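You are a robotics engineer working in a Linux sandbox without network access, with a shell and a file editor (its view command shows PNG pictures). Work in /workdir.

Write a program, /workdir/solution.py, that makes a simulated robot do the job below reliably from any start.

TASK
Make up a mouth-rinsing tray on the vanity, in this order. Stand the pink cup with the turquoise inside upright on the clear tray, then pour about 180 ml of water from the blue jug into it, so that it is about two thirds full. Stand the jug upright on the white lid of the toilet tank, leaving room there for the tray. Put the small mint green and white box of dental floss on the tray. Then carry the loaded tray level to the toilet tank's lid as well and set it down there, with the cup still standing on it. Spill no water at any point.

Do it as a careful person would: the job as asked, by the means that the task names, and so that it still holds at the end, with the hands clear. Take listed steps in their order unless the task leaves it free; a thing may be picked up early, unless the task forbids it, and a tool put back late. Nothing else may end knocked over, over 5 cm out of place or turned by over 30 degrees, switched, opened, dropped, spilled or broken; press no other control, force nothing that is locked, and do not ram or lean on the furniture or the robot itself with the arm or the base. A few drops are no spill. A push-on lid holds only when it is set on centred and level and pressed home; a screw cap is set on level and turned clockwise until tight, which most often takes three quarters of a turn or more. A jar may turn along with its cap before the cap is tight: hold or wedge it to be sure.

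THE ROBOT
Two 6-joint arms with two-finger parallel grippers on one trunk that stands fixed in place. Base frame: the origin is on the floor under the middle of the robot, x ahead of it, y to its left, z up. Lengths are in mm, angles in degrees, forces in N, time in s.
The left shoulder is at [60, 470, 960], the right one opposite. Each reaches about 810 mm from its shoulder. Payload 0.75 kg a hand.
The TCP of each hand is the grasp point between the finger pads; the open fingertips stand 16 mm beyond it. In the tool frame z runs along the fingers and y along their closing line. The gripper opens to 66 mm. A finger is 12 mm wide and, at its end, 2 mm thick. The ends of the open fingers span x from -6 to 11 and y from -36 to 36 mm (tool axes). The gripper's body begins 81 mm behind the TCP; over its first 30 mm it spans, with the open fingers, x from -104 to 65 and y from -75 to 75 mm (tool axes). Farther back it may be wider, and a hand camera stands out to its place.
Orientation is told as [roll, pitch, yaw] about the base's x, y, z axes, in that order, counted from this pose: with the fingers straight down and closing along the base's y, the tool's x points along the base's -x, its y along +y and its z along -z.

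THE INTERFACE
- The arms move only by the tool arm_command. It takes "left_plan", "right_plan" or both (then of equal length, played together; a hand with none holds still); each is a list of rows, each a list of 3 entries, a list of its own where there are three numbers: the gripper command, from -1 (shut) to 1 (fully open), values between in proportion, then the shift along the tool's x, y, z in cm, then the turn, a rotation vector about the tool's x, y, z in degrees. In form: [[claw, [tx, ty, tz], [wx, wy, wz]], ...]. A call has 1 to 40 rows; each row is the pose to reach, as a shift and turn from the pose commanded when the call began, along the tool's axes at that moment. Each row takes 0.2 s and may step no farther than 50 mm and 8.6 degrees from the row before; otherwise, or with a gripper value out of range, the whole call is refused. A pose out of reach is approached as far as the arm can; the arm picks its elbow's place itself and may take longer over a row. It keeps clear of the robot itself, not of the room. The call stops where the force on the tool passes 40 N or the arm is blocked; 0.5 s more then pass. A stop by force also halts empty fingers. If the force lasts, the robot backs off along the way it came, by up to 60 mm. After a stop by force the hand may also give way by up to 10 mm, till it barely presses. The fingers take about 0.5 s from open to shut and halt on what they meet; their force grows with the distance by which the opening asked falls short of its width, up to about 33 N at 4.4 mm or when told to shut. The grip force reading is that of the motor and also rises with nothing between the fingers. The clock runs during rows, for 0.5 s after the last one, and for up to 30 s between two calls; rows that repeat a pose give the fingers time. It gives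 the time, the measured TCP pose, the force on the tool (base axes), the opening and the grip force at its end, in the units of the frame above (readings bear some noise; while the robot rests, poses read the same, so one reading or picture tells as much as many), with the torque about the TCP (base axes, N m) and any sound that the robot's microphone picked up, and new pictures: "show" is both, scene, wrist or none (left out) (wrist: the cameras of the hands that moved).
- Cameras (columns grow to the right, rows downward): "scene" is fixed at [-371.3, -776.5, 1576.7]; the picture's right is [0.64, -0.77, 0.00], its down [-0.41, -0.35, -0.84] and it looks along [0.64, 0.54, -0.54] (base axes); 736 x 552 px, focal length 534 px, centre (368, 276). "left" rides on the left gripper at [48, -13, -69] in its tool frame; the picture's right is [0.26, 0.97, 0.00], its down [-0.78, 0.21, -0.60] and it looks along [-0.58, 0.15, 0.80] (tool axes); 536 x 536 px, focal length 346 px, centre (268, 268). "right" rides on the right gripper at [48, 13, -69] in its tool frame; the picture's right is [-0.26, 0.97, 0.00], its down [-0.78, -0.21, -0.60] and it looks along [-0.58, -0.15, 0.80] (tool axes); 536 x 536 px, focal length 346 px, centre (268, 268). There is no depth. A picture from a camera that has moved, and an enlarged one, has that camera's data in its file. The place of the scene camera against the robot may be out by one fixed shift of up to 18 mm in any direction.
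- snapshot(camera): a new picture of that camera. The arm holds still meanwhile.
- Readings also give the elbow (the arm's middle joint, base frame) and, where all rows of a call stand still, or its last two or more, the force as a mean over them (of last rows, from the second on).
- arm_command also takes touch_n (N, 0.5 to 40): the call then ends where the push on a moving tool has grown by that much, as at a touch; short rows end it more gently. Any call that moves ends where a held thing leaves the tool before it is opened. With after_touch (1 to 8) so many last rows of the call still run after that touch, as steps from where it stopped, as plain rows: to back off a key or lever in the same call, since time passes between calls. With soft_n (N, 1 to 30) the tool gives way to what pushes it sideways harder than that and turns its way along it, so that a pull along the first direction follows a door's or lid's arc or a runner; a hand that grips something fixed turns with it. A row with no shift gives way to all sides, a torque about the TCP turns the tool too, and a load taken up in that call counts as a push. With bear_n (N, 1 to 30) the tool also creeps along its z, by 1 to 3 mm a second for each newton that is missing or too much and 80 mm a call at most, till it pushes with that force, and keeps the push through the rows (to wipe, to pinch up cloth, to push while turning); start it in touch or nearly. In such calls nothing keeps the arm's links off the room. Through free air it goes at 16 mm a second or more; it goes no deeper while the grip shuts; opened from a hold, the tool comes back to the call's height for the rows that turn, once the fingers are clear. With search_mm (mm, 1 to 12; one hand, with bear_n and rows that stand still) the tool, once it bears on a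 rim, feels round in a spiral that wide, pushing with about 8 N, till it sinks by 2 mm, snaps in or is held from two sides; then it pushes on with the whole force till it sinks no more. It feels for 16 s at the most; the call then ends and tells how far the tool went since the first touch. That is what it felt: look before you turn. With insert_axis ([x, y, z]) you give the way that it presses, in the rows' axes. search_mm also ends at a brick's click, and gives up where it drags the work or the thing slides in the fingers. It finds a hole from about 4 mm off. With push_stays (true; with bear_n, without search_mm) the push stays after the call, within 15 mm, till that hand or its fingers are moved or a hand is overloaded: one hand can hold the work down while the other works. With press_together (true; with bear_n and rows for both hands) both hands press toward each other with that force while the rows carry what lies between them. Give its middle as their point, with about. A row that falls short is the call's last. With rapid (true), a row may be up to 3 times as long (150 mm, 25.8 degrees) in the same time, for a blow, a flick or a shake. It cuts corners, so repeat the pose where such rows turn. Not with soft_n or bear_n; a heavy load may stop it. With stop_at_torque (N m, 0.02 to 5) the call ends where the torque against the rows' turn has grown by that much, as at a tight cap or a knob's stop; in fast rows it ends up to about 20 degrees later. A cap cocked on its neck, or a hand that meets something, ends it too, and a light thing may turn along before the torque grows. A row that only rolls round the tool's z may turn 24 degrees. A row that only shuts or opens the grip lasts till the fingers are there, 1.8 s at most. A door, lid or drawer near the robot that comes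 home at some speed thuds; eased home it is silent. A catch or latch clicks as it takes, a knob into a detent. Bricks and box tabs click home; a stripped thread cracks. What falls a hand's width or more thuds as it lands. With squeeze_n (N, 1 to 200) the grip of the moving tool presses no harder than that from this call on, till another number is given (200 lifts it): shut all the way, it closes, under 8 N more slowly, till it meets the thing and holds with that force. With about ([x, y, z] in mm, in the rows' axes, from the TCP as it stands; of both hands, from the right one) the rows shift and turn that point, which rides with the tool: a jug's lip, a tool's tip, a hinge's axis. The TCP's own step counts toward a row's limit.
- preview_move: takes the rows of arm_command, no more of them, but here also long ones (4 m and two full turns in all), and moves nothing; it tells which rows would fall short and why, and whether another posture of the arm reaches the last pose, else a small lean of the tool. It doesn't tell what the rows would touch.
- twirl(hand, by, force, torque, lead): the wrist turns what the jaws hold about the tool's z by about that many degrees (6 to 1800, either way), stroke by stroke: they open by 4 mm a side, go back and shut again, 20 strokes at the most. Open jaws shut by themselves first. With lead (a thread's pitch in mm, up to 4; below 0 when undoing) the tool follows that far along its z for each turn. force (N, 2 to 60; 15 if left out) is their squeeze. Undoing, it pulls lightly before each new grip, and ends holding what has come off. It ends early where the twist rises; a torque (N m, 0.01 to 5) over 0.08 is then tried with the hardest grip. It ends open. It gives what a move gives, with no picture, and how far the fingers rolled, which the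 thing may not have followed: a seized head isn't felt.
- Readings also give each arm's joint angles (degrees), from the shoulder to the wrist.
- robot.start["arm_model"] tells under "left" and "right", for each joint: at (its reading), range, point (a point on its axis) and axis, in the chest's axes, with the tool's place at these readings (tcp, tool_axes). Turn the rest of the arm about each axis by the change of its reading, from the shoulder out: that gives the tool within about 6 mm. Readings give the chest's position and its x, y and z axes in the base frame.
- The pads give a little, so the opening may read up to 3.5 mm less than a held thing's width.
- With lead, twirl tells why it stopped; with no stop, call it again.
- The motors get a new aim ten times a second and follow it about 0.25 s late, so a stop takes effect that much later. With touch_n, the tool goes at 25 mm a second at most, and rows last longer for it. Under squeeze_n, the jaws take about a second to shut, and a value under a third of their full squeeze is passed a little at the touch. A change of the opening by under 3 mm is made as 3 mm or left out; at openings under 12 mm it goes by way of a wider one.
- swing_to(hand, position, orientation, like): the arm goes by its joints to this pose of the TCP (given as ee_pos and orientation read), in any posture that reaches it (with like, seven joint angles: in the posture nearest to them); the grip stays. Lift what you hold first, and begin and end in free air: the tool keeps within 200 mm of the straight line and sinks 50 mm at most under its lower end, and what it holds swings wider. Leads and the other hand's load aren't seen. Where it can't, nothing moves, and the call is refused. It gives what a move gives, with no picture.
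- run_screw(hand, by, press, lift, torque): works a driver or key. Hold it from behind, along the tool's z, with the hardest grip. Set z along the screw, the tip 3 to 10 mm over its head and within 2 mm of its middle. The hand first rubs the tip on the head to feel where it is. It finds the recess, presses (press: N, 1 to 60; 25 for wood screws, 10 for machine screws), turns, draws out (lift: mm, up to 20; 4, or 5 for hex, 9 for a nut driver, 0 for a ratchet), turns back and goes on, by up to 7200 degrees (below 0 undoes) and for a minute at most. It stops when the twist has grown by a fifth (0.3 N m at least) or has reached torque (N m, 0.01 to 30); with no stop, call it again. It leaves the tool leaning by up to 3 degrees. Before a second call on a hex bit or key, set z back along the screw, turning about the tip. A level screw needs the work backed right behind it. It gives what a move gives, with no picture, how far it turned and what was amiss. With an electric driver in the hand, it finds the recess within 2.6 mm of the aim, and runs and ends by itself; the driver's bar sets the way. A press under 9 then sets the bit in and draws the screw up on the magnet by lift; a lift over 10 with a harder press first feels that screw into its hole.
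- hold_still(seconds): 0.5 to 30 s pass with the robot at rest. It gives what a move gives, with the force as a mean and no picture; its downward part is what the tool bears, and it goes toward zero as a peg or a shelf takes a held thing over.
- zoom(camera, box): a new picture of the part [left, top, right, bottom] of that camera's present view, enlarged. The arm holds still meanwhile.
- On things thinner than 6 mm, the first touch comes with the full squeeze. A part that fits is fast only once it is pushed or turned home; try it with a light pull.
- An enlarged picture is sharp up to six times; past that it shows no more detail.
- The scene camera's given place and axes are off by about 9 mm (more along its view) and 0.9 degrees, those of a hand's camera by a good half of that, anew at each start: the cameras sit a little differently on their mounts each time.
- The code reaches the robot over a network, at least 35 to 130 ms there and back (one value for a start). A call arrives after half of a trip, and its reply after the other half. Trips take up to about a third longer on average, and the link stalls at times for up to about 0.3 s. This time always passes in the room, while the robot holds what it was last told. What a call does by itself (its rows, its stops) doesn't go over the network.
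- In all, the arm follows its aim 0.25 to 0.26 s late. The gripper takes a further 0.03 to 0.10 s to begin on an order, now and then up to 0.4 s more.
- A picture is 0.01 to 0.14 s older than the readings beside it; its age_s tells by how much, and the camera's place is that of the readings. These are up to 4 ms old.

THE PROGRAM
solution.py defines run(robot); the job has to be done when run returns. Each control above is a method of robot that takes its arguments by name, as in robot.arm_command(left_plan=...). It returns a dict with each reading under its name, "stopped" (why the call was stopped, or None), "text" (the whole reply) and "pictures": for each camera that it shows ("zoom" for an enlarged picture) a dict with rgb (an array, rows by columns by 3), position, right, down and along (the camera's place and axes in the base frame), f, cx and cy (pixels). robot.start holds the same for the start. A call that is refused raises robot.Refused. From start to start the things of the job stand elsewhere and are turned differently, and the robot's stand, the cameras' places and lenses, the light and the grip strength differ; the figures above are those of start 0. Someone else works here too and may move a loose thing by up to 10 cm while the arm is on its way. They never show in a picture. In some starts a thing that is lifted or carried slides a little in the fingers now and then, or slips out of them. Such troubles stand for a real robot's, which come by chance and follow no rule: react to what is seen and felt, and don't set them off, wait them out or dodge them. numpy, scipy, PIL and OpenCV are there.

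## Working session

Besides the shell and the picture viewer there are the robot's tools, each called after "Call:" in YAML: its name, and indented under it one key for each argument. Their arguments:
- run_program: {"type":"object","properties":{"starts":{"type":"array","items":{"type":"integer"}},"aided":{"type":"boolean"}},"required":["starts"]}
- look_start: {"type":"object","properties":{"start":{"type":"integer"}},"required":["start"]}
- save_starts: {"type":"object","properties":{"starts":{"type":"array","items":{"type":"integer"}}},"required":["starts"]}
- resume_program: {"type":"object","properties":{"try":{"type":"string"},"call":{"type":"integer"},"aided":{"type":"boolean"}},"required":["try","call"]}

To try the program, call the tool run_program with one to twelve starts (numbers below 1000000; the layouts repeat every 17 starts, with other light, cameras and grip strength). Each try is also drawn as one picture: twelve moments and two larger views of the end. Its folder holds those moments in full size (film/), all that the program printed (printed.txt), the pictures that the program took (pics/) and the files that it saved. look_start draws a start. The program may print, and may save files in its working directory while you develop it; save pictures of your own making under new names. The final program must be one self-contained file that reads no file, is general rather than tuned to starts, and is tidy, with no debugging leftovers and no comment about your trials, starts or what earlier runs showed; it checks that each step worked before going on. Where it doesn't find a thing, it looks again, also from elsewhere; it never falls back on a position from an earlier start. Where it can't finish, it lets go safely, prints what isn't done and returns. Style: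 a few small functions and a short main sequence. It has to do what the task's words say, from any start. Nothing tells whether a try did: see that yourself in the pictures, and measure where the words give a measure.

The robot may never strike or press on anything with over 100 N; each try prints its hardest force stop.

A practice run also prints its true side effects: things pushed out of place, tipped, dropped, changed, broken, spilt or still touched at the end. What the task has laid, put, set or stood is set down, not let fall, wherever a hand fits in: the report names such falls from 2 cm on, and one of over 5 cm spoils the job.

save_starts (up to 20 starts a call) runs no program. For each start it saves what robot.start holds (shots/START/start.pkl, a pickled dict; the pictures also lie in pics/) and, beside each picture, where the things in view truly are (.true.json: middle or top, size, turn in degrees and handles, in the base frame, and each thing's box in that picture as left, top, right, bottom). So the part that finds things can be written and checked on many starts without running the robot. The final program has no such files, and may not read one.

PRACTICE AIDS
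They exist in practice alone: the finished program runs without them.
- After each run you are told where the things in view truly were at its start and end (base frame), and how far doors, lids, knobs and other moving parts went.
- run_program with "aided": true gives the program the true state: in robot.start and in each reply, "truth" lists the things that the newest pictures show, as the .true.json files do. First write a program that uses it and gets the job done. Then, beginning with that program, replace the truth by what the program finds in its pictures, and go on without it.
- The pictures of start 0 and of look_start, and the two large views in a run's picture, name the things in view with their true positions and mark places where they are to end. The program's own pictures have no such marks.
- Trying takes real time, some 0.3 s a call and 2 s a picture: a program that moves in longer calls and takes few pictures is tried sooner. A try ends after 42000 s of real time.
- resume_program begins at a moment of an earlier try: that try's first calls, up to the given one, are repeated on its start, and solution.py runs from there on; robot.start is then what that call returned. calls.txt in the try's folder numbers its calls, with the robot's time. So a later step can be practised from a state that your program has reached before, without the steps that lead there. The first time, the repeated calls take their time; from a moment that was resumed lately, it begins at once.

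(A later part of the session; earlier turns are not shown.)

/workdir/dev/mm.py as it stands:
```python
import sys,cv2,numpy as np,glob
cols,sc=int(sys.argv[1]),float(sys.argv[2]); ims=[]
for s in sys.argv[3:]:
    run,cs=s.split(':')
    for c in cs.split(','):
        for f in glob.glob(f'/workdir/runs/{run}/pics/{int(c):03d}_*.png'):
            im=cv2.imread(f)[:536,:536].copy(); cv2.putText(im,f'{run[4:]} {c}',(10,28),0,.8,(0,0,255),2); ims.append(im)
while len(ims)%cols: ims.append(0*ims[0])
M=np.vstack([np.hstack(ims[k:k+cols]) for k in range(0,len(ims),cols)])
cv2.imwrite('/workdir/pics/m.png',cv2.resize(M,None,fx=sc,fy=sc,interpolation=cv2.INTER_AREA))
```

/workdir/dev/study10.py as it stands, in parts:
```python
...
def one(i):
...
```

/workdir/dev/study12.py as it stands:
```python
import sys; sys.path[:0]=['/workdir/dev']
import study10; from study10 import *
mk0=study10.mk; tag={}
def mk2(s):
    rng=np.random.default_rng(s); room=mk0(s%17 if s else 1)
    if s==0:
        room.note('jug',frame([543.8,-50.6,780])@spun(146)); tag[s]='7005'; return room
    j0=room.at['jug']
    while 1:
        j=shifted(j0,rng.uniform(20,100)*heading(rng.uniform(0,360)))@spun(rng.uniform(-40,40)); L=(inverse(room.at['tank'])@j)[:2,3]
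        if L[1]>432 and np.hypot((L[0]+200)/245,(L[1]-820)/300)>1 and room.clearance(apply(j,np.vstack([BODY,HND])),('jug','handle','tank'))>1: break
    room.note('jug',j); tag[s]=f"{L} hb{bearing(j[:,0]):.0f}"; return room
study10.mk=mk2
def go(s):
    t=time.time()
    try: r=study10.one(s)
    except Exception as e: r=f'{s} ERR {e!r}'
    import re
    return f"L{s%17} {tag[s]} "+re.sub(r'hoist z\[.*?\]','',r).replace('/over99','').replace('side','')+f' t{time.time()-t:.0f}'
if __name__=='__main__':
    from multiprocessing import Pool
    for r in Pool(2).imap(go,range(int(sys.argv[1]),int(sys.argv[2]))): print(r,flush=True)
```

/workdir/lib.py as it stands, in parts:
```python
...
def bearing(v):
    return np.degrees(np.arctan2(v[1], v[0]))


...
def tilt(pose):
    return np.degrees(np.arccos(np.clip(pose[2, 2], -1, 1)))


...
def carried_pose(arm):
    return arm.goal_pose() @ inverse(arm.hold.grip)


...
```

```bash
cd /workdir && cat src/e_plan.py src/g_pour.py
```

```text
# ---------------------------------------------------------------- keeping clear

SHAPES = {      # upright prisms in each thing's own frame: middle, height, half length and width, rounding
    "stand": [((-200, 0), 835, (378, 640), 0), ((60, 470), 1000, (0, 0), 75), ((60, -470), 1000, (0, 0), 75)],
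    "tank": [((0, 0), 0, (111, 260), 0),                # the tank's lid and, as seen from there,
             ((-170, 820), 60, (300, 480), 0)],         # the vanity,
    "room": [((140, 820), 180, (203, 480), 0),          # the basket and the taps,
             ((155, 820), 310, (203, 480), 0),          # the bottles,
             ((-140, 1200), 310, (310, 110), 0),        # the caddy,
             ((320, 0), 3000, (200, 2000), 0),          # the wall,
             ((0, -500), 3000, (700, 215), 0)],         # and the shower curtain
    "cup": [((0, 0), 90, (0, 0), 38.3)],
    "jug": [((0, 0), 125, (0, 0), 59)],
    "handle": [((77, 0), 125, (20, 9), 0)],
    "floss": [((0, 0), 48, (21, 9), 0)],
    "tray": [((0, s * 50), 28, (100, 3), 0) for s in (-1, 1)] + [((s * 97, 0), 28, (3, 52), 0) for s in (-1, 1)],
}
TWINS = {"jug": "handle", "tank": "room"}       # shapes that share a pose


def finger_points(opening, depths=range(0, 76, 15)):
    return np.array([[2.5 + a * (5.5 + 0.33 * d), b * (opening / 2 + out), 17 - d] for d in depths
                     for a in (-1, 0, 1) for b in (-1, 1) for out in (0.08 * d, 2 + 0.33 * d)])


FINGERS_SHUT = finger_points(0)
HAND_BODY = np.array([*itertools.product((-35, 0, 35), range(-75, 76, 25), (-81, -110)),
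                      *itertools.product((-104, -70), (-28, 0, 28), (-81, -140)),
                      *itertools.product((40, 65), (-22, 0, 22), (-62, -85)),
                      *itertools.product((-40, 40), (-40, 40), (-160, -230))], float)


def hand_points(pose, opening=OPEN):
    return apply(pose, np.vstack([FINGERS_SHUT + np.sign(FINGERS_SHUT) * Y * opening / 2, HAND_BODY]))


def arm_points(arm, pose):
    q = arm.joints_for(pose)
    elbow = arm.shoulder + turn(arm.sign * q[0] * Z) @ turn(q[1] * Y) @ [60, 0, 300]
    forearm = np.linspace(apply(pose, [0, 0, -200]), elbow, 6)
    return np.vstack([hand_points(pose), *(forearm + 40 * way for way in (X, Y, Z, -X, -Y, -Z))])


class Room:
    """The two arms, and the poses of the things that they must keep clear of."""

    def __init__(self, robot):
        self.left, self.right = Arm(robot, "left"), Arm(robot, "right")
        self.at = {"stand": frame()}
        self.note("tank", frame([690, -480, TANK_TOP]))     # a rough place to keep clear of and to look at
        self.reserved = np.zeros((0, 3))        # points that the other arm and its load are yet to pass
        self.water = {"cup": 0.0}               # ml, or None while it is not known
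        self.calibrated = False
        self.unseen = ["tank", "tray", "floss"]

    def note(self, name, pose):
        self.at[name] = self.at[TWINS.get(name, name)] = pose

    def other(self, arm):
        return self.right if arm is self.left else self.left

    def clearance(self, points, ignore=()):
        gaps = []
        for name in self.at.keys() - set(ignore):
            local = apply(inverse(self.at[name]), points)
            for middle, height, half, radius in SHAPES[name]:
                beyond = abs(local[:, :2] - middle) - half
                sideways = np.hypot(*np.maximum(beyond, 0).T) + np.minimum(beyond.max(1), 0) - radius
                gaps.append(np.maximum(sideways, local[:, 2] - height).min())
        return min(gaps, default=np.inf)

    def others_points(self, arm):
        """Points of the other arm and its load."""
        other = self.other(arm)
        load = [apply(other.goal_pose() @ inverse(other.hold.grip), other.hold.load.points)] if other.hold else []
        return np.vstack([arm_points(other, other.goal_pose()), self.reserved, *load])

    def space(self, arm, pose):
        """How far the empty hand at this pose is from everything, the other arm included."""
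        between = cdist(arm_points(arm, pose), self.others_points(arm)).min()
        return min(self.clearance(hand_points(pose, arm.opening)), between - 30)


def joint_path(arm, start, end):
    """Joint angles on a straight line from start to end, in rows of a moderate pace."""
    probe = [arm.forward(start + t * (end - start)) for t in np.linspace(0, 1, 12)]
    count = 12 * max(len(line(a, b, 4, 0.8)) for a, b in zip(probe, probe[1:]))
    return [start + (end - start) * (i + 1) / count for i in eased(count)]


def travel(arm, room, pose):
    """Take the empty hand to a pose through free air, by a higher way where the direct one is not clear."""
    here = arm.goal_pose()
    need = min(25, *(room.space(arm, p) - 2 for p in (here, pose)))
    home = np.array([arm.sign * bearing(pose[:3, 3] + here[:3, 3] - 2 * arm.shoulder), -12, 85, 0, 95, 0])
    exits, entries = ([[]] + [[arm.joints_for(p)] for p in (raised(end, 50), backed(end, 60), raised(end, 110))
                              if arm.leeway(p) > -2] for end in (here, pose))
    for middle, first, last in itertools.product(([], [home]), exits, entries):
        stops = [arm.goal, *first, *middle, *last, arm.joints_for(pose)]
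        path = arm.in_turns([q for a, b in zip(stops, stops[1:]) for q in joint_path(arm, a, b)])
        if all(room.space(arm, arm.pose_at(q)) >= need for q in path):
            arm.sag, arm.drag = np.zeros(6), 0.0
            return arm.follow(path)
    raise Trouble(f"no clear way for the {arm.side} arm")


def park(arm, room):
    """Take the hand out of the way, if it is empty."""
    pose = frame([300, -430 * arm.sign, 1080], DOWN)
    if not arm.hold and apart(pose, arm.goal_pose()) > 5:
        travel(arm, room, pose)


# ---------------------------------------------------------------- looking

LOOKS = {       # what to have in the picture, from how many places, at which elevations and distances
    "cup": (CUP.points, 2, (50, 62), (240,)),
    "jug": (np.vstack([JUG.points, ring(95, 100)[::4]]), 3, (45, 56), (300,)),
    "floss": (grid(110, 110, 40), 2, (60, 75), (230,)),
    "tray": (grid(230, 150, 28), 2, (70, 88), (240, 280)),
    "tank": (grid(260, 560, 0), 3, (55, 75), (420, 480)),
}
SEARCH = [frame([x, y, VANITY_TOP]) for x, y in ((335, -10), (300, 200), (530, 0), (300, 380), (450, 200))]


def in_sight(arm, pose, points, blockers):
    """The share of the points that the hand's camera has in its picture, behind neither a finger nor a blocker."""
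    eye, local = arm.lens()[:3, 3], apply(inverse(pose), points)
    seen = apply(inverse(arm.lens()), local)
    share = (np.copysign(OPEN / 2, local[:, 1] - eye[1]) - eye[1]) / (local[:, 1] - eye[1] + 1e-9)
    passes = eye + share[:, None] * (local - eye)
    hidden = (passes[:, 2] < 22) & (passes[:, 0] < 14 + 0.6 * (17 - passes[:, 2]))
    blockers, far = apply(inverse(pose), blockers) - eye, np.linalg.norm(local - eye, axis=1, keepdims=True)
    along = (local - eye) / far @ blockers.T
    hidden |= ((np.sum(blockers ** 2, axis=1) - along ** 2 < 14 ** 2) & (along > 0) & (along < far)).any(1)
    return np.mean((abs(seen[:, :2]).max(1) < 0.73 * seen[:, 2]) & ~hidden)


def outlooks(arm, room, target, bearings, elevations, distances):
    """Free poses within reach that have the target in the open part of the hand camera's picture."""
    lens = arm.lens()
    gaze = axes(lens[:3, :3] @ [0, -0.3, 1], X)
    rolls = np.array([spun(roll) @ frame(rotation=gaze.T) @ frame(-lens[:3, 3]) for roll in range(0, 360, 20)])
    for b, e, distance in itertools.product(bearings, elevations, distances):
        away = np.cos(np.radians(e)) * heading(b) + np.sin(np.radians(e)) * Z
        poses = frame(target + distance * away, axes(-away, heading(b + 90))) @ rolls
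        q = abs(arm.joints_for(poses))
        for pose in poses[(arm.leeway(poses) > 5) & (q[:, 3] < 85) & (q[:, 5] < 135)]:
            if room.space(arm, pose) > 35:
                yield pose


def survey(arm, room, points, count, elevations, distances, bearings=range(0, 360, 30)):
    """Pictures that show the points well, from postures that differ as much as can be."""
    poses = list(outlooks(arm, room, points.mean(0), bearings, elevations, distances))
    if not poses:
        return []
    other = room.other(arm)
    blockers = arm_points(other, other.goal_pose())
    shares = np.array([in_sight(arm, pose, points, blockers) for pose in poses])
    poses = np.array(poses)[shares >= shares.max() - 0.05 * count]
    postures = arm.joints_for(poses)
    chosen, weighted = [abs(postures - arm.goal).max(1).argmin()], postures * [1, 1.5, 1, 1, 1.5, 0.4]
    while len(chosen) < count:
        chosen.append(cdist(weighted, weighted[chosen]).min(1).argmax())
    views = []
    while chosen:
        nearest = min(chosen, key=lambda i: abs(postures[i] - arm.goal).max())
        chosen.remove(nearest)
        travel(arm, room, poses[nearest])
        views.append(arm.look())
    return views


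def find(arm, room, name):
    """Look for a thing where it was last seen, then elsewhere, and note its pose. Returns the views of it."""
    park(room.other(arm), room)
    points, count, elevations, distances = LOOKS[name]
    places = [room.at[name]] * 2 + SEARCH if name in room.at else SEARCH[name == "floss":] + SEARCH[:1]
    for tries in range(len(places)):
        near = places.pop(0)
        views = survey(arm, room, apply(near, points), count + (tries > 0), elevations, distances)
        if views and (pose := sight(name, views, near, 170)) is not None:
            room.note(name, pose)
            if apart(pose, near) < 70:
                return views
            places.insert(0, pose)
    raise Trouble(f"the {name} is not to be seen")


def get_bearings(room):
    """Calibrate both arms on the cup and the jug, wherever these stand."""
    arms = room.left, room.right
    views = {arm.side: [arm.look()] for arm in arms}
    for _ in range(4):
        for vessel in (CUP, JUG):
            if found := [f for view in views["left"] + views["right"] if (f := sight_vessel(view, vessel))]:
                room.note(vessel.name, upright(found[-1][0], VANITY_TOP))
        points = np.vstack([apply(room.at[name], vessel.points) if name in room.at else apply(VANITY, grid(400, 500, 0))
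                            for name, vessel in VESSELS.items()])
        for arm in arms:
            park(room.other(arm), room)
            views[arm.side] = survey(arm, room, points, 6, (45, 60, 75, 88), (250, 330))
        misfit = calibrate(arms, views)
        print('misfit', misfit)
        if misfit < 5:
            break
    else:
        raise Trouble("the pictures of the cup and the jug do not agree")
    for name in ("cup", "jug", "floss"):
        if (pose := sight(name, views["left"] + views["right"], VANITY, 370)) is not None:
            room.note(name, pose)
    room.calibrated = True


def look_around(room):
    while room.unseen:
        find(room.left if room.unseen[0] == "floss" else room.right, room, room.unseen[0])
        room.unseen.pop(0)
# ---------------------------------------------------------------- pouring

DOSE = 180.0        # ml
HEAD = 6.2          # how far the jug is tipped beyond brimming while the water runs


def pouring(cup, towards, lip, angle, running=0.0):
    """The pose of the jug, tipped by angle towards a bearing over the point of its rim at bearing lip.

    As it tips, the lip comes over the cup's middle and, near the angle running, as low as the jug's wall allows.
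    """
    ahead, slope = np.interp(angle, (0, 20, 35), (-52, -20, 5)), np.radians(np.clip(85 - angle, 8, 50))
    height = (CUP.rim + 5) * np.tan(slope) + 5 / np.cos(slope) + np.interp(angle, (0, 35), (26, 0))
    spare = np.interp(running - angle, (6, 24), (0, 16))
    place = cup[:3, 3] + ahead * heading(towards) + (CUP.height + height + spare) * Z
    return frame(place, turn(towards * Z) @ turn(angle * Y)) @ frame([-JUG.top, 0, -JUG.height]) @ spun(-lip)


def pour_ways(room):
    """Routes of the jug to the cup and through the pour, with the hand across from the lip and the handle aside."""
    steepest = brim_angle(room.water["jug"] + room.water["cup"] - DOSE) + HEAD + 2
    tips = [np.array([pouring(room.at["cup"], towards, 0, angle, steepest) for angle in (0, 20, 40, 58, steepest)])
            for towards in range(-180, 180, 15)]

    def ways(start, grip):
        for lip in bearing(grip[:3, 3]) + np.array([160, 180, 200]):
            if abs(wrapped(lip)) > 45:
                for poses, rise in itertools.product(tips @ spun(-lip), (65, 123, 140)):
                    yield [upright(start, VANITY_TOP + rise), upright(poses[0], VANITY_TOP + rise), *poses]
    return ways


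def watch_pour(room, towards, lip):
    """Bring the left camera to where it sees jug and cup, out of the pour's way, and find the cup from there."""
    left, right, cup = room.left, room.right, room.at["cup"]
    jugs = [pouring(cup, towards, lip, angle) for angle in (0, 20, 45, 60, 80)]
    room.reserved = np.vstack([arm_points(right, jug @ right.hold.grip) for jug in jugs]
                              + [apply(jug, JUG_LOAD.points) for jug in jugs])
    points = np.vstack([apply(cup, CUP.points), apply(jugs[2], JUG.points)])
    sides = towards + np.array([-90, -75, -60, -45, 45, 60, 75, 90])
    views = survey(left, room, points, 1, (42, 50), (270, 320), sides)
    room.reserved = np.zeros((0, 3))
    seen = sight("cup", views, cup, 20)
    if seen is None or apart(seen, cup) > 15:
        raise Trouble("the cup is not where it was seen")
    room.note("cup", seen)


def pour(room, towards, lip):
    """Pour what the cup lacks in one brisk go: a weak stream would cling to the jug and run down its wall."""
    def jugs(tips, running):
        return [pouring(room.at["cup"], towards, lip, angle, running) for angle in tips]

    right, lack = room.right, DOSE - room.water["cup"]
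    first, last = brim_angle(room.water["jug"]), brim_angle(room.water["jug"] - lack) + HEAD
    angles = np.unique([0, 10, 20, *(first - np.array([24, 18, 12, 6]))])
    try:
        for stage in (angles[:1], angles[1:-3], angles[-3:-1], angles[-1:], angles[-1:]):
            carry(right, *jugs(stage, first), step=12)
            view = room.left.look()
            if not (refit(right, view, JUG) and is_there("cup", view, room.at["cup"])):
                raise Trouble("the jug's lip is not to be seen over the cup")
        carry(right, *jugs(angles[-1:], first), step=12)
        right.settle(1.0)
        print('pour', room.water, first, last)
        forth = jugs([first, first + 7, *np.linspace(first + 9, last, round(lack / 17))], first)
        back = jugs(np.arange(last - 8, first - 14, -8), last)
        room.water["cup"] = None
        right.follow([right.joints_for(jug @ right.hold.grip) for jug in forth + back])
    finally:
        if holds(right):
            carry(right, *jugs(angles[angles < tilt(carried_pose(right)) + 1][::-1], last), step=12)
```

```bash
cd /workdir && cat src/f_grip.py
```

```text
# ---------------------------------------------------------------- gripping and carrying

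STANDOFF = 70.0     # how far back from a grip the hand stops to look


def wall_grips(place, flare, pitches, depth):
    """Ways to pinch a wall that faces +x and leans out by flare, at a place that lies depth under its rim.

    The hand is pitched along the wall, with the middle of the fingers' touch at that place.
    """
    out, up = turn(flare * Y) @ X, turn(flare * Y) @ Z
    for pitch, flip in itertools.product(sorted({*pitches, *np.negative(pitches)}), (1, -1)):
        down = -turn(pitch * out) @ up
        rotation = axes(down, flip * np.cross(out, down))
        middle = 2.5 * rotation[1, 0] + np.clip(17 * down[1], -4.5, 4.5) + 0.9 * depth * down[1] / down[2]
        yield frame(place - middle * Y, rotation)


def rim_grips(vessel, radius, depth, pitches, step):
    grips = list(wall_grips(np.array([radius, 0, vessel.height - depth]), vessel.flare, pitches, depth))
    return [spun(around) @ grip for around in range(0, 360, step) for grip in grips]


def plain_lift(arm, pose, grip, count):
    return [raised(pose, 40)]


def elbow_lift(arm, pose, grip, count=1):
    """Lift by the elbow: with the full jug far out, the shoulder has only the strength to hold it."""
    return [arm.bent(arm.joints_for(pose @ grip), 0, -7) @ inverse(grip)]


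def hoist(arm, pose, grip, count):
    """Lift by the elbow, swing the load in round the wrist so that the shoulder can rise, and swing it back.

    The elbow goes on rising, so that its friction keeps in step with the shoulder's, and the arm slews off the basket.
    """
    q = arm.joints_for(pose @ grip)
    swing = wrapped(arm.sign * q[0] - bearing(pose[:3, 3] - apply(pose @ grip, -200 * Z))) - 108
    stops = [(0, -8, 0, 0), (0, -9, swing, 6), (-7, -10, swing, 6), (min(26 - q[1], -12), -11, 0, 6)]
    return [arm.bent(q, *row) @ inverse(grip) for a, b in zip(stops, stops[1:]) for row in np.linspace(a, b, count)]


@dataclass
class Load:
    """How a thing is carried."""
    name: str
    grips: list             # the hand's possible poses in the thing's frame
    opening: float
    squeeze: float
    widths: tuple           # what the fingers' opening may read while they hold it
    points: np.ndarray
    along: tuple = ()       # what goes with it
    deeper: float = 0.0     # how far the fingers go on from the grip, to end on the thing's floor
    slide: float = 0.0      # how far up from the grip they may be seen to have slid
    lift: callable = plain_lift     # gives its poses on the way up, count of them to each stretch


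@dataclass
class Hold:
    """A load in a hand."""
    load: Load
    grip: np.ndarray        # the hand's pose in the load's frame
    origin: np.ndarray      # where the load was taken from
    parts: dict             # the poses, in the load's frame, of all that is carried


CUP_LOAD = Load("cup", rim_grips(CUP, 35, 6, (0, 15, 30), 20), 26, 20, (0.8, 12), CUP.points)
JUG_LOAD = Load("jug", rim_grips(JUG, 49.5, 19, (25, 30, 35), 10), 36, 200, (1.5, 14),
                np.vstack([JUG.points, ring(JUG.foot, -15)[::4], HANDLE[::3] + 8 * X]),
                ("handle",), slide=12, lift=hoist)
FAR_JUG_LOAD = replace(JUG_LOAD, lift=elbow_lift)
FLOSS_LOAD = Load("floss", [spun(90) @ grip for grip in wall_grips(32 * Z, 0, (0, 15, 30, 45), 0)],
                  40, 15, (12, 24), slab(*FLOSS_SIZE[:2], 4, 0, FLOSS_SIZE[2])[::2])
TRAY_LOAD = Load("tray", [spun(around) @ grip for around in (90, 270) for along in (-6, 0, 6)
                          for grip in wall_grips(np.array([50, along, 26]), 10, (10, 15, 25, 35), 0)],
                 18, 200, (0.8, 8), grid(*TRAY_SIZE), ("cup", "floss"), deeper=6, slide=-2)


def comfort(arm, room, load, grip, route):
    """The least that is to spare with the load along a route: degrees of a joint, or mm from other things.

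    Only a tipped load may come close over the cup; an upright one passes beside it or well above.
    """
    hands, carried = route @ grip, (load.name, *load.along)
    if abs(np.diff(arm.joints_for(hands), axis=0)).max() > 180:
        return -np.inf
    low = np.vstack([apply(raised(pose, -12), load.points) for pose in route if tilt(pose) < 5])
    return min(arm.leeway(hands).min(),
               room.clearance(np.vstack([hand_points(pose, load.opening / 2) for pose in hands]), carried),
               room.clearance(np.vstack([apply(pose, load.points) for pose in route]), (*carried, "tank", "cup")),
               room.clearance(low, (*carried, *(room.at.keys() - {"cup"}))))


def in_steps(poses):
    return np.array([poses[0]] + [p for a, b in zip(poses, poses[1:]) for p in line(a, b, 25, 8)])


def open_grips(arm, room, load):
    """The grips that the hand can get to on the standing load, each with the route of its lift."""
    start = room.at[load.name]
    poses = start @ np.array(load.grips)
    for k in np.flatnonzero(np.minimum(arm.leeway(poses), arm.leeway(backed(poses, STANDOFF))) > 0):
        points = [hand_points(backed(poses[k], by), opening) for by, opening in
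                  ((0, load.opening), (25, load.opening), (STANDOFF, OPEN))]
        if room.clearance(np.vstack(points), [load.name]) > 2:
            yield load.grips[k], [start, *load.lift(arm, start, load.grips[k], 5)]


def carried_pose(arm):
    return arm.goal_pose() @ inverse(arm.hold.grip)


def plan(arm, room, load, ways):
    """The most comfortable grip and route, or None. ways(start, grip) gives the routes to choose from.

    Steep grips are preferred, and routes that do not end with the arm stretched.
    """
    def merit(spare):
        return np.where(spare > (-4 if arm.hold else 0), np.minimum(spare, 16) + liking, -np.inf)

    starts = [(arm.hold.grip, [carried_pose(arm)])] if arm.hold else open_grips(arm, room, load)
    options = [(grip, np.array([*rise, *route])) for grip, rise in starts for route in ways(rise[-1], grip)]
    if not options:
        return None
    hands = np.array([route @ grip for grip, route in options])
    strain = np.maximum(STRETCHED + 4 - arm.joints_for(hands[:, -1])[:, 2], 0)
    liking = 0.3 * np.array([tilt(grip) for grip, _ in options]) - 0.4 * strain
    leeways = arm.leeway(np.vstack(hands)).reshape(len(options), -1)
    hopes, best, best_merit = merit(leeways.min(1)), None, -np.inf
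    for k in np.argsort(-hopes - leeways[:, -1] / 10):
        grip, route = options[k]
        if hopes[k] > best_merit + 1 and merit(comfort(arm, room, load, grip, route))[k] > best_merit + 1:
            if (value := merit(comfort(arm, room, load, grip, in_steps(route)))[k]) > best_merit:
                best, best_merit = options[k], value
    return best


def route_for(arm, room, ways):
    if found := plan(arm, room, arm.hold.load, ways):
        return found[1]
    raise Trouble(f"no way to carry the {arm.hold.load.name}")


def ways_to(ends, rises=(50, 135)):
    """Routes that go up, across at one height above the vanity, and down to one of the ends."""
    return lambda start, grip: ([upright(start, VANITY_TOP + rise), upright(end, VANITY_TOP + rise), end]
                                for rise in rises for end in ends)


def holds(arm):
    return arm.hold.load.widths[0] < arm.width() < arm.hold.load.widths[1]


def carry(arm, *poses, step=15):
    """Take the load along straight lines through the poses."""
    arm.move(*(np.array(poses) @ arm.hold.grip), step=step, swing=step / 5)
    arm.learn()
    if not holds(arm):
        raise Trouble(f"the {arm.hold.load.name} is not in the fingers")


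def approach(arm, room, load, grip):
    """Bring the fingertips right up to a thing, looking twice whether it is still in its place. Returns its pose."""
    mark = "cup" if load.name == "tray" else load.name        # from close by the tray is told by the cup on it
    travel(arm, room, backed(room.at[load.name] @ grip, STANDOFF))
    arm.learn()
    seen = sight(mark, [arm.look()], room.at[mark], 20)
    print('approach', load.name, 180 - tilt(grip), None if seen is None else (seen[:3, 3] - room.at[mark][:3, 3]).round(1))
    if seen is not None and apart(seen, room.at[mark]) < 12:
        start, top = seen @ inverse(room.at[mark]) @ room.at[load.name], load.points[:, 2].max() + 3
        arm.grip(load.opening)
        arm.move(backed(start @ grip, (hand_points(grip, load.opening)[:, 2].min() - top) / grip[2, 2]), step=12)
        arm.learn()
        if is_there(mark, arm.look(), seen):
            return start
    raise Trouble(f"the {load.name} is not where it was seen")


def take(arm, room, load, ways):
    """Grip a thing so that one of the ways is open to it, and lift it. Does nothing if it is held already."""
    if arm.hold:
        return
    park(room.other(arm), room)
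    if not (found := plan(arm, room, load, ways)):
        raise Trouble(f"no way to take the {load.name}")
    grip, start = found[0], approach(arm, room, load, found[0])
    arm.move(start @ grip, step=8)
    arm.settle()
    if load.deeper:
        arm.grip(load.widths[1])
        arm.move(backed(start @ grip, -load.deeper), step=4)
        grip = inverse(start) @ arm.pose()
    arm.grip(0, load.squeeze)
    print('width', arm.width())
    back = inverse(room.at[load.name])
    arm.hold = Hold(load, grip, start, {name: back @ room.at.pop(name) for name in (load.name, *load.along)})
    lift(arm, room)


def lift(arm, room):
    """Lift the load a little, make sure that it has come along, and lift on."""
    hold, grip = arm.hold, arm.hold.grip
    first, *rest = hold.load.lift(arm, hold.origin, grip, 30)
    carry(arm, first, step=8)
    if hold.load.name == "jug":     # its rim may catch on the fingertips, so that the opening alone does not tell
        check_grip(arm, room, JUG)
        park(room.other(arm), room)
        hold.grip = grip            # the arm keeps to the way that it has the strength for
    if rest:
        carry(arm, *rest)


def draw_back(arm, opening):
    arm.grip(opening)
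    arm.move(backed(arm.goal_pose(), STANDOFF), step=12)
    arm.grip(OPEN)


def release(arm, room):
    """Open the fingers, draw them back and note where the load was left."""
    hold, arm.hold = arm.hold, None
    left_at = arm.pose() @ inverse(hold.grip)
    base = VANITY_TOP if left_at[2, 3] > VANITY_TOP - 30 else TANK_TOP
    for name, part in hold.parts.items():
        room.at[name] = upright(left_at, base) @ part
    draw_back(arm, hold.load.opening)


def put(arm, room, route):
    """Carry the load along a route, lower it at the end until it stands, and let go."""
    carry(arm, *route[1:-1])
    for height in np.minimum((24, 13), route[-2][2, 3] - route[-1][2, 3]):
        carry(arm, raised(route[-1], height), step=8)
    for depth in range(-6, 40, 4):
        arm.move(raised(route[-1], -depth) @ arm.hold.grip, step=6)
        print('lower', depth, arm.miss().round(1))
        if arm.miss()[2] > 7:
            arm.relax()
            return release(arm, room)
    raise Trouble(f"nothing to stand the {arm.hold.load.name} on")


def refit(arm, view, vessel):
    """Correct the grip by where a view shows a vessel that the arm carries. Tells whether it did."""
    hand, part, paint = arm.pose(), arm.hold.parts[vessel.name], vessel_paint(view, vessel)
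    believed = hand @ inverse(arm.hold.grip) @ part
    swings = [frame(), *(frame(rotation=turn(by * way)) for way in (X, Y) for by in (-15, -7, 7, 15))]
    fits = [fit_outline(view, paint, vessel.parts, raised(hand @ swing @ inverse(hand) @ believed, -slide), LOOSE)
            for swing in swings for slide in (0, 14, 28, 42)]
    pose, _, share = max(fits, key=lambda fit: fit[2])
    print('refit', vessel.name, np.sort([f[2] for f in fits])[::-1][:18:4].round(2), 'tilt', round(tilt(pose), 1), 'was', round(tilt(hand @ inverse(arm.hold.grip) @ part), 1), (pose - hand @ inverse(arm.hold.grip) @ part)[:3, 3].round(1), 'w', arm.width())
    if share < 0.55:
        return False
    arm.hold.grip = part @ inverse(frame(pose[:3, 3], axes(pose[:3, 2], believed[:3, 0]))) @ hand
    print('slid', (arm.hold.grip[2, 3] - arm.hold.load.grips[0][2, 3]).round(1))
    if arm.hold.grip[2, 3] > arm.hold.load.grips[0][2, 3] + arm.hold.load.slide:
        raise Trouble(f"the {arm.hold.load.name} has slid to the fingers' ends")
    return True


def check_grip(arm, room, vessel):
    """Look with the other hand at how a carried vessel hangs, and correct the grip by it."""
    for elevations in ((20, 35, 45), (10, 55)):
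        points = apply(carried_pose(arm) @ arm.hold.parts[vessel.name], vessel.points)
        if any(refit(arm, view, vessel) for view in survey(room.other(arm), room, points, 1, elevations, (260, 320))):
            return
    raise Trouble(f"the carried {vessel.name} is not to be seen")
```

```bash
cd /workdir && cat src/h_job.py; cat dev/study10.py
```

```text
# ---------------------------------------------------------------- the steps of the job

def stands_on(room, name, base, half):
    """Whether a thing was last seen standing within half (x, y) of the middle of another."""
    return name in room.at and base in room.at and (abs((inverse(room.at[base]) @ room.at[name])[:2, 3]) < half).all()


def tray_places(room, places, turns):
    """Poses on the tray's floor, in a frame with y away from the wall that the right hand will take."""
    tray = room.at["tray"]
    tray = tray if tray[:3, 1] @ (tray[:3, 3] - room.right.shoulder) > 0 else tray @ spun(180)
    return [tray @ frame([x, y, TRAY_FLOOR]) @ spun(angle) for x, y in places for angle in turns]


def tank_places(room, xs, y, turns):
    return [room.at["tank"] @ frame([x, y, 0]) @ spun(angle) for x in xs for angle in turns]


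def find_tray(room):
    """Look for the tray and, if it has moved, for what it bore."""
    before, borne = room.at["tray"], [name for name in ("cup", "floss") if stands_on(room, name, "tray", (100, 52))]
    find(room.right, room, "tray")
    if apart(before, room.at["tray"]) > 8:
        for name in borne:
            find(room.right, room, name)


def set_on_tray(room, load, places):
    """Stand a thing on the tray with the left hand. places() tells where, by the tray's newest pose."""
    take(room.left, room, load, ways_to(places()))
    find_tray(room)
    park(room.right, room)
    put(room.left, room, route_for(room.left, room, ways_to(places())))
    find(room.left, room, load.name)


def stand_cup(room):
    set_on_tray(room, CUP_LOAD, lambda: tray_places(room, [(35, 7)], range(0, 360, 20)))
    find_tray(room)


def add_floss(room):
    set_on_tray(room, FLOSS_LOAD, lambda: tray_places(room, [(-62, 0)], (90, 270, 70, 110, 250, 290)))


def ways_to_tank(room):
    """Routes of the jug to the far end of the tank's lid. They slope down, as the arm reaches farther when low."""
    ways = ways_to(tank_places(room, (-10, -30), -160, range(0, 360, 15)), (65, 123, 135))
    return lambda start, grip: ([up, shifted(over, -110 * X), raised(end, 50), end]
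                                for up, over, end in ways(start, grip))


def serving_ways(room):
    """The ways to pour, for those grips that can also stand the jug on the tank afterwards."""
    pours, stows = pour_ways(room), ways_to_tank(room)

    def ways(start, grip):
        ends = np.array([route[-1] for route in stows(start, grip)])
        return pours(start, grip) if room.right.leeway(ends @ grip).max() > 3 else []
    return ways


def ways_across(arm, ends):
    """Routes to one of the ends, just over the vanity, on which the shoulder need not rise."""
    def ways(start, grip):
        for end in ends:
            first, last = arm.joints_for(np.array([start, *elbow_lift(arm, end, grip)]) @ grip)
            if last[1] > first[1] - 0.3 and abs(last - first).max() < 60:
                yield [*(arm.pose_at(q) @ inverse(grip) for q in np.linspace(first, last, 12)[1:]), end]
    return ways


def is_handy(room, spot):
    """Whether the right hand could take the jug for the pour if it stood at this spot."""
    here = room.at["jug"]
    room.note("jug", spot)
    is_free = room.clearance(apply(spot, JUG_LOAD.points), ("jug", "handle", "tank")) > 12
    found = is_free and plan(room.right, room, JUG_LOAD, serving_ways(room))
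    room.note("jug", here)
    return bool(found)


def fetch_jug(room):
    """Stand the jug by the vanity's right edge, within the right hand's reach."""
    for x in range(-230, -139, 15):
        spot = frame(apply(room.at["tank"], [x, 446, VANITY_TOP - TANK_TOP]), room.at["jug"][:3, :3])
        ends = [spot @ spun(angle) for angle in range(-40, 41, 20) if is_handy(room, spot @ spun(angle))]
        for arm in (room.left, room.right):
            if plan(arm, room, FAR_JUG_LOAD, ways_across(arm, ends)):
                take(arm, room, FAR_JUG_LOAD, ways_across(arm, ends))
                return put(arm, room, route_for(arm, room, ways_across(arm, ends)))
    raise Trouble("no way to take the jug")


def fill_cup(room):
    right = room.right
    if not right.hold:
        room.water["jug"] = water_in(find(right, room, "jug"), JUG, room.at["jug"])
        if room.water["jug"] is None:
            raise Trouble("no water is to be seen in the jug")
        if not plan(right, room, JUG_LOAD, serving_ways(room)):
            return fetch_jug(room)
        take(right, room, JUG_LOAD, serving_ways(room))
        check_grip(right, room, JUG)
    park(room.left, room)
    route = route_for(right, room, pour_ways(room))
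    carry(right, *route[1:4])
    towards = bearing(route[-1][:, 2])
    lip, before = towards - bearing(route[3][:, 0]), room.water["cup"]
    watch_pour(room, towards, lip)
    pour(room, towards, lip)
    gauge_cup(room)
    room.water["jug"] -= room.water["cup"] - before


def gauge_cup(room):
    water = water_in([room.left.look()], CUP, room.at["cup"])
    if water is None:
        water = water_in(find(room.left, room, "cup"), CUP, room.at["cup"])
    if water is None:
        raise Trouble("no water is to be seen in the cup")
    print('water', water)
    room.water["cup"] = water


def stow_jug(room):
    take(room.right, room, JUG_LOAD, ways_to_tank(room))
    check_grip(room.right, room, JUG)
    park(room.left, room)
    put(room.right, room, route_for(room.right, room, ways_to_tank(room)))
    find(room.right, room, "jug")


def carry_tray(room):
    left, right = room.left, room.right
    ways = ways_to(tank_places(room, (-10, -28), 50, (90, 270)), (35,))
    find(right, room, "cup")
    find_tray(room)
    if undone(room)[0][0] is not carry_tray:
        return
    take(right, room, TRAY_LOAD, ways)
    for _ in range(2):
        check_grip(right, room, CUP)
        carry(right, upright(carried_pose(right), VANITY_TOP + 35), step=6)
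    park(left, room)
    put(right, room, route_for(right, room, ways))
    for name in ("cup", "floss"):
        find(right, room, name)


STEPS = [       # each step, what is amiss while it is not done, and how that is told
    (get_bearings, "the arms are not calibrated", lambda room: room.calibrated),
    (look_around, "the things are not all found", lambda room: not room.unseen),
    (stand_cup, "the cup is not on the tray", lambda room: stands_on(room, "cup", "tray", (60, 22))),
    (fill_cup, "the cup is not filled", lambda room: (room.water["cup"] or 0) > DOSE - 25),
    (stow_jug, "the jug is not on the tank", lambda room: stands_on(room, "jug", "tank", (60, 200))),
    (add_floss, "the floss is not on the tray", lambda room: stands_on(room, "floss", "tray", (88, 42))),
    (carry_tray, "the tray is not on the tank", lambda room: stands_on(room, "tray", "tank", (50, 150))),
]


def undone(room):
    return [(step, lack) for step, lack, is_done in STEPS if not is_done(room)]


def let_go(arm, room):
    """Stand what the hand still holds where it was taken from, and leave the hand open."""
    if arm.hold and holds(arm):
        here, origin = carried_pose(arm), arm.hold.origin
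        is_far = np.linalg.norm(here[:3, 3] - origin[:3, 3]) > 45
        plans = (plan(arm, room, arm.hold.load, ways_to([origin @ spun(angle)])) for angle in (0, -30, 30, -60, 60))
        found = is_far and next(filter(None, plans), None)
        top = max(here[2, 3], origin[2, 3] + 110 * is_far)
        put(arm, room, found[1] if found else [here, upright(here, top), upright(origin, top), origin])
    elif arm.hold:
        release(arm, room)
    elif arm.opening < OPEN:
        draw_back(arm, min(arm.width() + 16, OPEN))


def recover(room):
    """After a trouble: empty the hands, and look anew at the things."""
    room.reserved = np.zeros((0, 3))
    for arm in (room.right, room.left):
        let_go(arm, room)
    if room.left.heard_fall or room.right.heard_fall:
        raise Trouble("something has fallen")
    if not room.unseen:
        for name in ("tray", "cup", "floss", "jug"):
            find(room.left if name in ("cup", "floss") and room.at[name][1, 3] > -150 else room.right, room, name)
        if room.water["cup"] is None:
            gauge_cup(room)


def attempt(robot, action, *arguments):
    """Do an action and tell whether it went through."""
    try:
        action(*arguments)
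    except (Trouble, robot.Refused) as trouble:
        print(f"Trouble: {trouble}")
        return False
    return True


def run(robot):
    room = Room(robot)
    for _ in range(len(STEPS) + 8):
        if not undone(room) or not any(attempt(robot, step, room) for step in (undone(room)[0][0], recover, recover)):
            break
    for arm in (room.left, room.right):
        attempt(robot, let_go, arm, room)
        attempt(robot, park, arm, room)
    lacks = [lack for _, lack in undone(room)]
    print(f"Not done: {'; '.join(lacks)}." if lacks else f"Done, with {room.water['cup']:.0f} ml in the cup.")
import sys; sys.path[:0]=['/workdir/dev']
from study5 import *
import lib
lib.print=lambda *a:None
BODY=np.vstack([ring(44.7+10.9*h/121,h) for h in range(0,122,6)]); HND=np.array([[r+6*(z-33)/90,0,z] for r in (77,85,94) for z in range(33,125,6)])
def near(room,poses,P,sag):
    c=room.at['cup']; L=np.vstack([apply(p,P) for p in poses])-c[:3,3]; side=np.hypot(L[:,0],L[:,1])-38.3; up=L[:,2]-90
    return f"side{side[up<sag].min(initial=99):.0f}/over{up[side<5].min(initial=99):.0f}"
def fine(r): return [r[0]]+[p for a,b in zip(r,r[1:]) for p in line(a,b,5,2)]
def parts(room,r): return f"H {near(room,fine(r),HND,12)} B {near(room,fine(r),BODY,12)}"
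def one(i):
    room=mk(i); room.water['jug']=355; left,right=room.left,room.right; out=[str(i)]; t=time.time()
    s,f=tell(left,room,CUP_LOAD,ways_to(tray_places(room,[(35,7)],range(0,360,20))),'cup'); room.note('cup',f[1][-1])
    f=plan(right,room,JUG_LOAD,serving_ways(room))
    if not f:
        def take(arm,room,load,ways):
            f=plan(arm,room,load,ways); out.append('FETCH '+parts(room,f[1])); arm.hold=Hold(load,f[0],0,{}); arm.goal=arm.joints_for(f[1][1]@f[0])
        def put(arm,room,route): arm.hold=None; room.note('jug',route[-1])
        lib.take,lib.put=take,put
        try: lib.fetch_jug(room)
        except Trouble as e: return ' | '.join(out+[str(e)])
        f=plan(right,room,JUG_LOAD,serving_ways(room))
    g,r=f; out.append(f"p{180-tilt(g):.0f} c{comfort(right,room,JUG_LOAD,g,in_steps(r)):.0f} q{right.joints_for(r[0]@g)[1:3]} hoist z{r[[1,5,10,15],2,3]-780} "+parts(room,r[:16]))
    right.hold=Hold(JUG_LOAD,g,0,{}); right.goal=right.joints_for(r[15]@g); del room.at['jug'],room.at['handle']
    r=plan(right,room,JUG_LOAD,pour_ways(room))[1]; out.append(f'to pour tw{bearing(r[-1][:,2]):.0f} z{r[1][2,3]-780:.0f} '+parts(room,r[:4])); right.goal=right.joints_for(r[3]@g)
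    r=plan(right,room,JUG_LOAD,ways_to_tank(room))[1]; out.append(f'stow z{r[1][2,3]-780:.0f} '+parts(room,r))
    return ' | '.join(out)
if __name__=='__main__':
    from multiprocessing import Pool
    for r in Pool(2).imap(one,map(int,sys.argv[1:]) if sys.argv[1:] else range(17)): print(r)
```

```bash
cd /workdir && cat > dev/study13.py <<'EOF'
import sys; sys.path[:0]=['/workdir/dev']
import study12, study10, traceback
for s in map(int, sys.argv[1:]):
    try: print(study10.one(s))
    except Exception as e:
        tb=sys.exc_info()[2]
        while tb.tb_next: tb=tb.tb_next
        L=tb.tb_frame.f_locals
        print(s, study12.tag[s], 'line',tb.tb_lineno, L.get('out'))
        room=L['room']; import numpy as np, lib
        print(' cup',room.at['cup'][:3,3].round(), 'jug', room.at.get('jug',np.zeros((4,4)))[:3,3].round())
        if room.right.hold:
            p=lib.carried_pose(room.right); print(' carried',p[:3,3].round(), lib.bearing(p[:,0]), lib.tilt(p))
EOF
time python3 dev/study13.py 11 24 33 41 50; cat build.sh
```

```text
11 [-185.  473.] hb-172 line 13 ['11']
 cup [262. 183. 780.] jug [491.  30. 780.]
24 [-193.  499.] hb-174 line 13 ['24']
 cup [260. 140. 780.] jug [483.  56. 780.]
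33 [-189.  452.] hb169 line 13 ['33']
 cup [267. 216. 780.] jug [487.   9. 780.]
41 [-197.  493.] hb-172 line 13 ['41']
 cup [260. 140. 780.] jug [479.  50. 780.]
50 [-179.  464.] hb172 line 13 ['50']
 cup [267. 216. 780.] jug [497.  21. 780.]
#!/bin/bash
cd /workdir; python3 - <<'P'
import glob
text='\n\n'.join(open(f).read().rstrip('\n')+'\n' for f in sorted(glob.glob('src/*.py')))
open('lib.py','w').write(text)
open('dev/final.py','w').write(''.join(l for l in text.splitlines(True) if not l.strip().startswith("print('")))
P
real	0m28.051s
user	0m28.135s
sys	0m0.092s
```

```bash
cd /workdir && ./build.sh && awk 'length>120' dev/final.py | wc -l && python3 -m pyflakes dev/final.py; time python3 dev/study10.py 2>&1 | sed 's/hoist z\[[^]]*\]//' | cut -c1-250
```

```text
0
0 | p35 c15 q[42. 66.]  H side64/over99 B side58/over95 | to pour tw-45 z140 H side69/over79 B side22/over46 | stow z135 H side69/over99 B side22/over41
1 | p30 c11 q[41. 67.]  H side19/over99 B side64/over91 | to pour tw135 z140 H side53/over79 B side22/over46 | stow z65 H side53/over99 B side21/over99
2 | p30 c18 q[39. 70.]  H side99/over99 B side77/over99 | to pour tw-45 z140 H side99/over99 B side22/over46 | stow z135 H side99/over74 B side22/over41
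3 | p30 c13 q[41. 67.]  H side55/over99 B side89/over99 | to pour tw135 z140 H side53/over79 B side22/over99 | stow z65 H side53/over99 B side21/over99
4 | p35 c11 q[44. 62.]  H side99/over99 B side63/over99 | to pour tw-45 z140 H side99/over99 B side22/over46 | stow z135 H side99/over74 B side22/over41
5 | p30 c11 q[41. 67.]  H side19/over99 B side64/over91 | to pour tw135 z140 H side53/over79 B side22/over46 | stow z65 H side53/over99 B side21/over99
6 | p30 c11 q[41. 67.]  H side19/over99 B side64/over91 | to pour tw135 z140 H side53/over79 B side22/over46 | stow z65 H side53/over99 B side21/over99
7 | p35 c4 q[48. 55.]  H side19/over99 B side64/over99 | to pour tw135 z140 H side49/over99 B side22/over46 | stow z65 H side49/over99 B side21/over99
8 | p25 c18 q[38. 70.]  H side99/over99 B side65/over99 | to pour tw-45 z140 H side99/over99 B side22/over46 | stow z135 H side99/over74 B side22/over41
9 | p30 c11 q[41. 67.]  H side19/over99 B side64/over91 | to pour tw135 z140 H side53/over79 B side22/over46 | stow z65 H side53/over99 B side21/over99
10 | p35 c17 q[37. 76.]  H side99/over99 B side60/over99 | to pour tw-45 z140 H side99/over99 B side22/over46 | stow z135 H side99/over74 B side22/over41
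11 | p35 c4 q[48. 55.]  H side19/over99 B side64/over99 | to pour tw135 z140 H side49/over99 B side22/over46 | stow z65 H side49/over99 B side21/over99
12 | FETCH H side52/over99 B side38/over99 | p30 c14 q[41. 65.]  H side37/over99 B side38/over87 | to pour tw-30 z140 H side99/over99 B side22/over46 | stow z135 H side99/over99 B side22/over41
13 | p35 c5 q[48. 56.]  H side19/over99 B side64/over99 | to pour tw135 z140 H side49/over79 B side22/over46 | stow z65 H side49/over99 B side21/over99
14 | FETCH H side63/over99 B side38/over99 | p30 c14 q[41. 67.]  H side63/over99 B side38/over83 | to pour tw-30 z140 H side99/over79 B side22/over46 | stow z135 H side99/over99 B side22/over41
15 | FETCH H side99/over99 B side38/over99 | p35 c6 q[47. 57.]  H side99/over99 B side38/over99 | to pour tw-30 z140 H side69/over99 B side22/over46 | stow z135 H side69/over99 B side22/over41
16 | p35 c4 q[48. 55.]  H side19/over99 B side64/over99 | to pour tw135 z140 H side49/over99 B side22/over46 | stow z65 H side49/over99 B side21/over99
python3.13: No module named pyflakes

real	0m49.438s
user	1m32.878s
sys	0m2.699s
```

```bash
cd /workdir && cp dev/final.py solution.py && cp dev/final.py dev/final_040.py && python3 -c "import ast;ast.parse(open('solution.py').read())"
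```

```text
(no output)
```

Call:
run_program:
  starts: [7005,7006]

```text
start 7005: the program ran to its end; ended at 718 s after 259 calls; force stops 0; side effects: none; picture: runs/042_start7005/film.png
truly, at the start (base frame, mm): rinsing cup middle [313.0, 99.0, 825.0], turned -13.0 degrees; clear tray top [330.0, -20.0, 783.0], turned 0.0 degrees; bath jug middle [500.0, -20.0, 843.0], turned 180.0 degrees; toilet tank lid top [676.0, -493.0, 720.0], turned -90.0 degrees; dental floss box middle [252.0, 318.0, 798.0], turned 123.0 degrees; clear tray middle [330.0, -20.0, 794.0], turned 0.0 degrees; floss box lid middle [252.0, 318.0, 822.0], turned to -0.0 degrees (shut 0.0, open 140.0); argan oil bottle cap middle [666.0, -108.0, 941.0], turned -90.0 degrees; aloe gel bottle cap middle [702.0, -119.0, 967.0], turned -90.0 degrees; tea tree oil bottle cap middle [670.0, -64.0, 924.0], turned -90.0 degrees; argan oil bottle middle [666.0, -108.0, 872.0], turned -90.0 degrees; nail remover bottle cap middle [656.0, -19.0, 906.0], turned -90.0 degrees; serum bottle cap middle [687.0, -21.0, 947.0], turned -90.0 degrees; micellar water bottle cap middle [735.0, -94.0, 975.0], turned -90.0 degrees; aloe gel bottle middle [702.0, -119.0, 880.0], turned -90.0 degrees; tea tree oil bottle middle [670.0, -64.0, 856.0], turned -90.0 degrees
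truly, at the end (base frame, mm): rinsing cup middle [656.0, -484.0, 769.0], turned -123.0 degrees; clear tray top [654.0, -448.0, 723.0], turned -90.0 degrees; bath jug middle [646.0, -640.0, 782.0], turned 107.0 degrees; toilet tank lid top [676.0, -493.0, 720.0], turned -90.0 degrees; dental floss box middle [649.0, -384.0, 742.0], turned 1.0 degrees; clear tray middle [654.0, -448.0, 734.0], turned -90.0 degrees
truly, parts that move: floss box lid turns from 0 (shut) to 140 (open) degrees: -0 at the start, -0 to -0 on the way, -0 at the end; body mist can button slides from 0 (shut) to 3 (open) mm: -0 at the start, -0 to -0 on the way, -0 at the end; basin cold tap turns from 0 (shut) to 80 (open) degrees: 0 at the start, 0 to 0 on the way, 0 at the end; soap dispenser pump slides from 0 (shut) to 14 (open) mm: -0 at the start, -0 to -0 on the way, -0 at the end; pop-up drain rod slides from 0 (shut) to 30 (open) mm: -0 at the start, -0 to -0 on the way, -0 at the end; basin hot tap turns from 0 (shut) to 80 (open) degrees: 0 at the start, 0 to 0 on the way, 0 at the end; basin stopper slides from 0 (shut) to 10 (open) mm: 0 at the start, 0 to 0 on the way, 0 at the end; flush lever turns from 0 (shut) to 35 (open) degrees: -0 at the start, -0 to -0 on the way, -0 at the end
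Done, with 195 ml in the cup.

start 7006: the program ran to its end; ended at 839 s after 277 calls; force stops 0; side effects: none; picture: runs/042_start7006/film.png
truly, at the start (base frame, mm): rinsing cup middle [271.0, 169.0, 825.0], turned 48.0 degrees; clear tray top [290.0, -47.0, 783.0], turned -168.0 degrees; bath jug middle [519.0, -13.0, 843.0], turned 77.0 degrees; toilet tank lid top [676.0, -493.0, 720.0], turned -90.0 degrees; dental floss box middle [263.0, 295.0, 798.0], turned 135.0 degrees; clear tray middle [290.0, -47.0, 794.0], turned -168.0 degrees; floss box lid middle [263.0, 295.0, 822.0], turned to -0.0 degrees (shut 0.0, open 140.0); nail remover bottle cap middle [656.0, -19.0, 906.0], turned -90.0 degrees; serum bottle cap middle [687.0, -21.0, 947.0], turned -90.0 degrees; tea tree oil bottle cap middle [670.0, -64.0, 924.0], turned -90.0 degrees; face wash tube middle [663.0, 42.0, 869.0], turned -98.0 degrees; argan oil bottle cap middle [666.0, -108.0, 941.0], turned -90.0 degrees
truly, at the end (base frame, mm): rinsing cup middle [657.0, -482.0, 769.0], turned -79.0 degrees; clear tray top [653.0, -446.0, 723.0], turned 90.0 degrees; bath jug middle [667.0, -642.0, 782.0], turned 42.0 degrees; toilet tank lid top [676.0, -493.0, 720.0], turned -90.0 degrees; dental floss box middle [650.0, -385.0, 742.0], turned 160.0 degrees; clear tray middle [653.0, -446.0, 734.0], turned 90.0 degrees
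truly, parts that move: floss box lid turns from 0 (shut) to 140 (open) degrees: -0 at the start, -0 to -0 on the way, -0 at the end; body mist can button slides from 0 (shut) to 3 (open) mm: -0 at the start, -0 to -0 on the way, -0 at the end; basin cold tap turns from 0 (shut) to 80 (open) degrees: 0 at the start, 0 to 0 on the way, 0 at the end; soap dispenser pump slides from 0 (shut) to 14 (open) mm: -0 at the start, -0 to -0 on the way, -0 at the end; pop-up drain rod slides from 0 (shut) to 30 (open) mm: -0 at the start, -0 to -0 on the way, -0 at the end; basin hot tap turns from 0 (shut) to 80 (open) degrees: 0 at the start, 0 to 0 on the way, 0 at the end; basin stopper slides from 0 (shut) to 10 (open) mm: 0 at the start, 0 to 0 on the way, 0 at the end; flush lever turns from 0 (shut) to 35 (open) degrees: -0 at the start, -0 to -0 on the way, -0 at the end
Trouble: no way to take the tray
Done, with 188 ml in the cup.
```

```bash
cd /workdir && ls runs | tail -8 && cmp solution.py dev/final_040.py && echo same; cat dev/ends.sh; cat dev/audit2.py; ls shots | tr '\n' ' '
```

```text
039_start7005
039_start7006
039_start7007
039_start7008
039_start7009
039_start7010
042_start7005
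042_start7006
same
#!/bin/bash
a=(); for r in "$@"; do c=$(ls /workdir/runs/$r/pics | grep png | tail -4 | head -2 | cut -c1-3 | tr '\n' ','); a+=("$r:${c%,}"); done
python3 /workdir/dev/mm.py 4 0.7 "${a[@]}"
from frompics import *
import io,contextlib
np.set_printoptions(precision=1)
DENSE=np.vstack([ring(44.7+10.9*h/121,h) for h in range(0,122,2)]+[ring(59.3,123)])
def gap(j,c):
    L=apply(inverse(j)@c,ring(CUP.rim,90)); return ((np.hypot(L[:,0],L[:,1])-44.7-10.9*L[:,2]/121)[L[:,2]<125]).min()
def jugfit(v,c,tws):
    paint=vessel_paint(v,JUG); ev=v.evidence(JUG.hues); cand=[]
    for tw in tws:
        for a in range(0,62,6):
            p=pouring(c,tw,0,a); pts,nr=outline(v,[apply(p,x) for x in JUG.parts]); px=v.project(pts)
            cand.append((np.minimum(sample(ev,px-8*nr,order=0),-sample(ev,px+8*nr,order=0)).mean(),p))
    fits=[fit_outline(v,paint,JUG.parts,p,LOOSE) for _,p in sorted(cand,key=lambda x:-x[0])[:6]]
    return max(fits,key=lambda f:f[2])
def one(run):
    with contextlib.redirect_stdout(io.StringIO()): room,V=load(run)
    N=sorted(V); out=[run]; G=[[N[0]]]
    for a,b in zip(N,N[1:]):
        if np.linalg.norm(V[a].camera[:3,3]-V[b].camera[:3,3])<6: G[-1].append(b)
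        else: G.append([b])
    for g in G:
        if len(g)<5: continue
        c=sight('cup',[V[g[0]]],raised(VANITY,4),370); tw=bearing(jugfit(V[g[5]],c,range(0,360,15))[0][:,2]); out.append(f' cup {c[:2,3]} towards {tw:.0f}')
        for n in g:
            c1=sight('cup',[V[n]],c,30); j,_,s=jugfit(V[n],c,[tw]); j=frame(j[:3,3],axes(j[:3,2],heading(tw)))
            want=pouring(c,tw,0,tilt(j)); lip=(apply(j,[JUG.top,0,125])-apply(want,[JUG.top,0,125]))@turn(tw*Z)
            out.append(f"  {n} cup shift {None if c1 is None else ((c1-c)[:3,3]@turn(tw*Z))[:2]} tilt {tilt(j):.0f} lip err {lip} gap {gap(j,c):.1f} plan gap {gap(want,c):.1f} share {s:.2f} hb {handle_bearing([V[n]],j) if tilt(j)<5 else ''}")
    return '\n'.join(out)
if __name__=='__main__':
    from multiprocessing import Pool
    for r in Pool(2).imap(one,sys.argv[1:]): print(r)
0 1 10 1002 11 12 13 14 15 16 17 18 19 2 20 2019 21 22 3 3036 36 4 4053 5 5070 53 6 6087 7 70 7001 7002 7003 7004 7005 7006 7007 7008 7009 7010 8 87 9 
```

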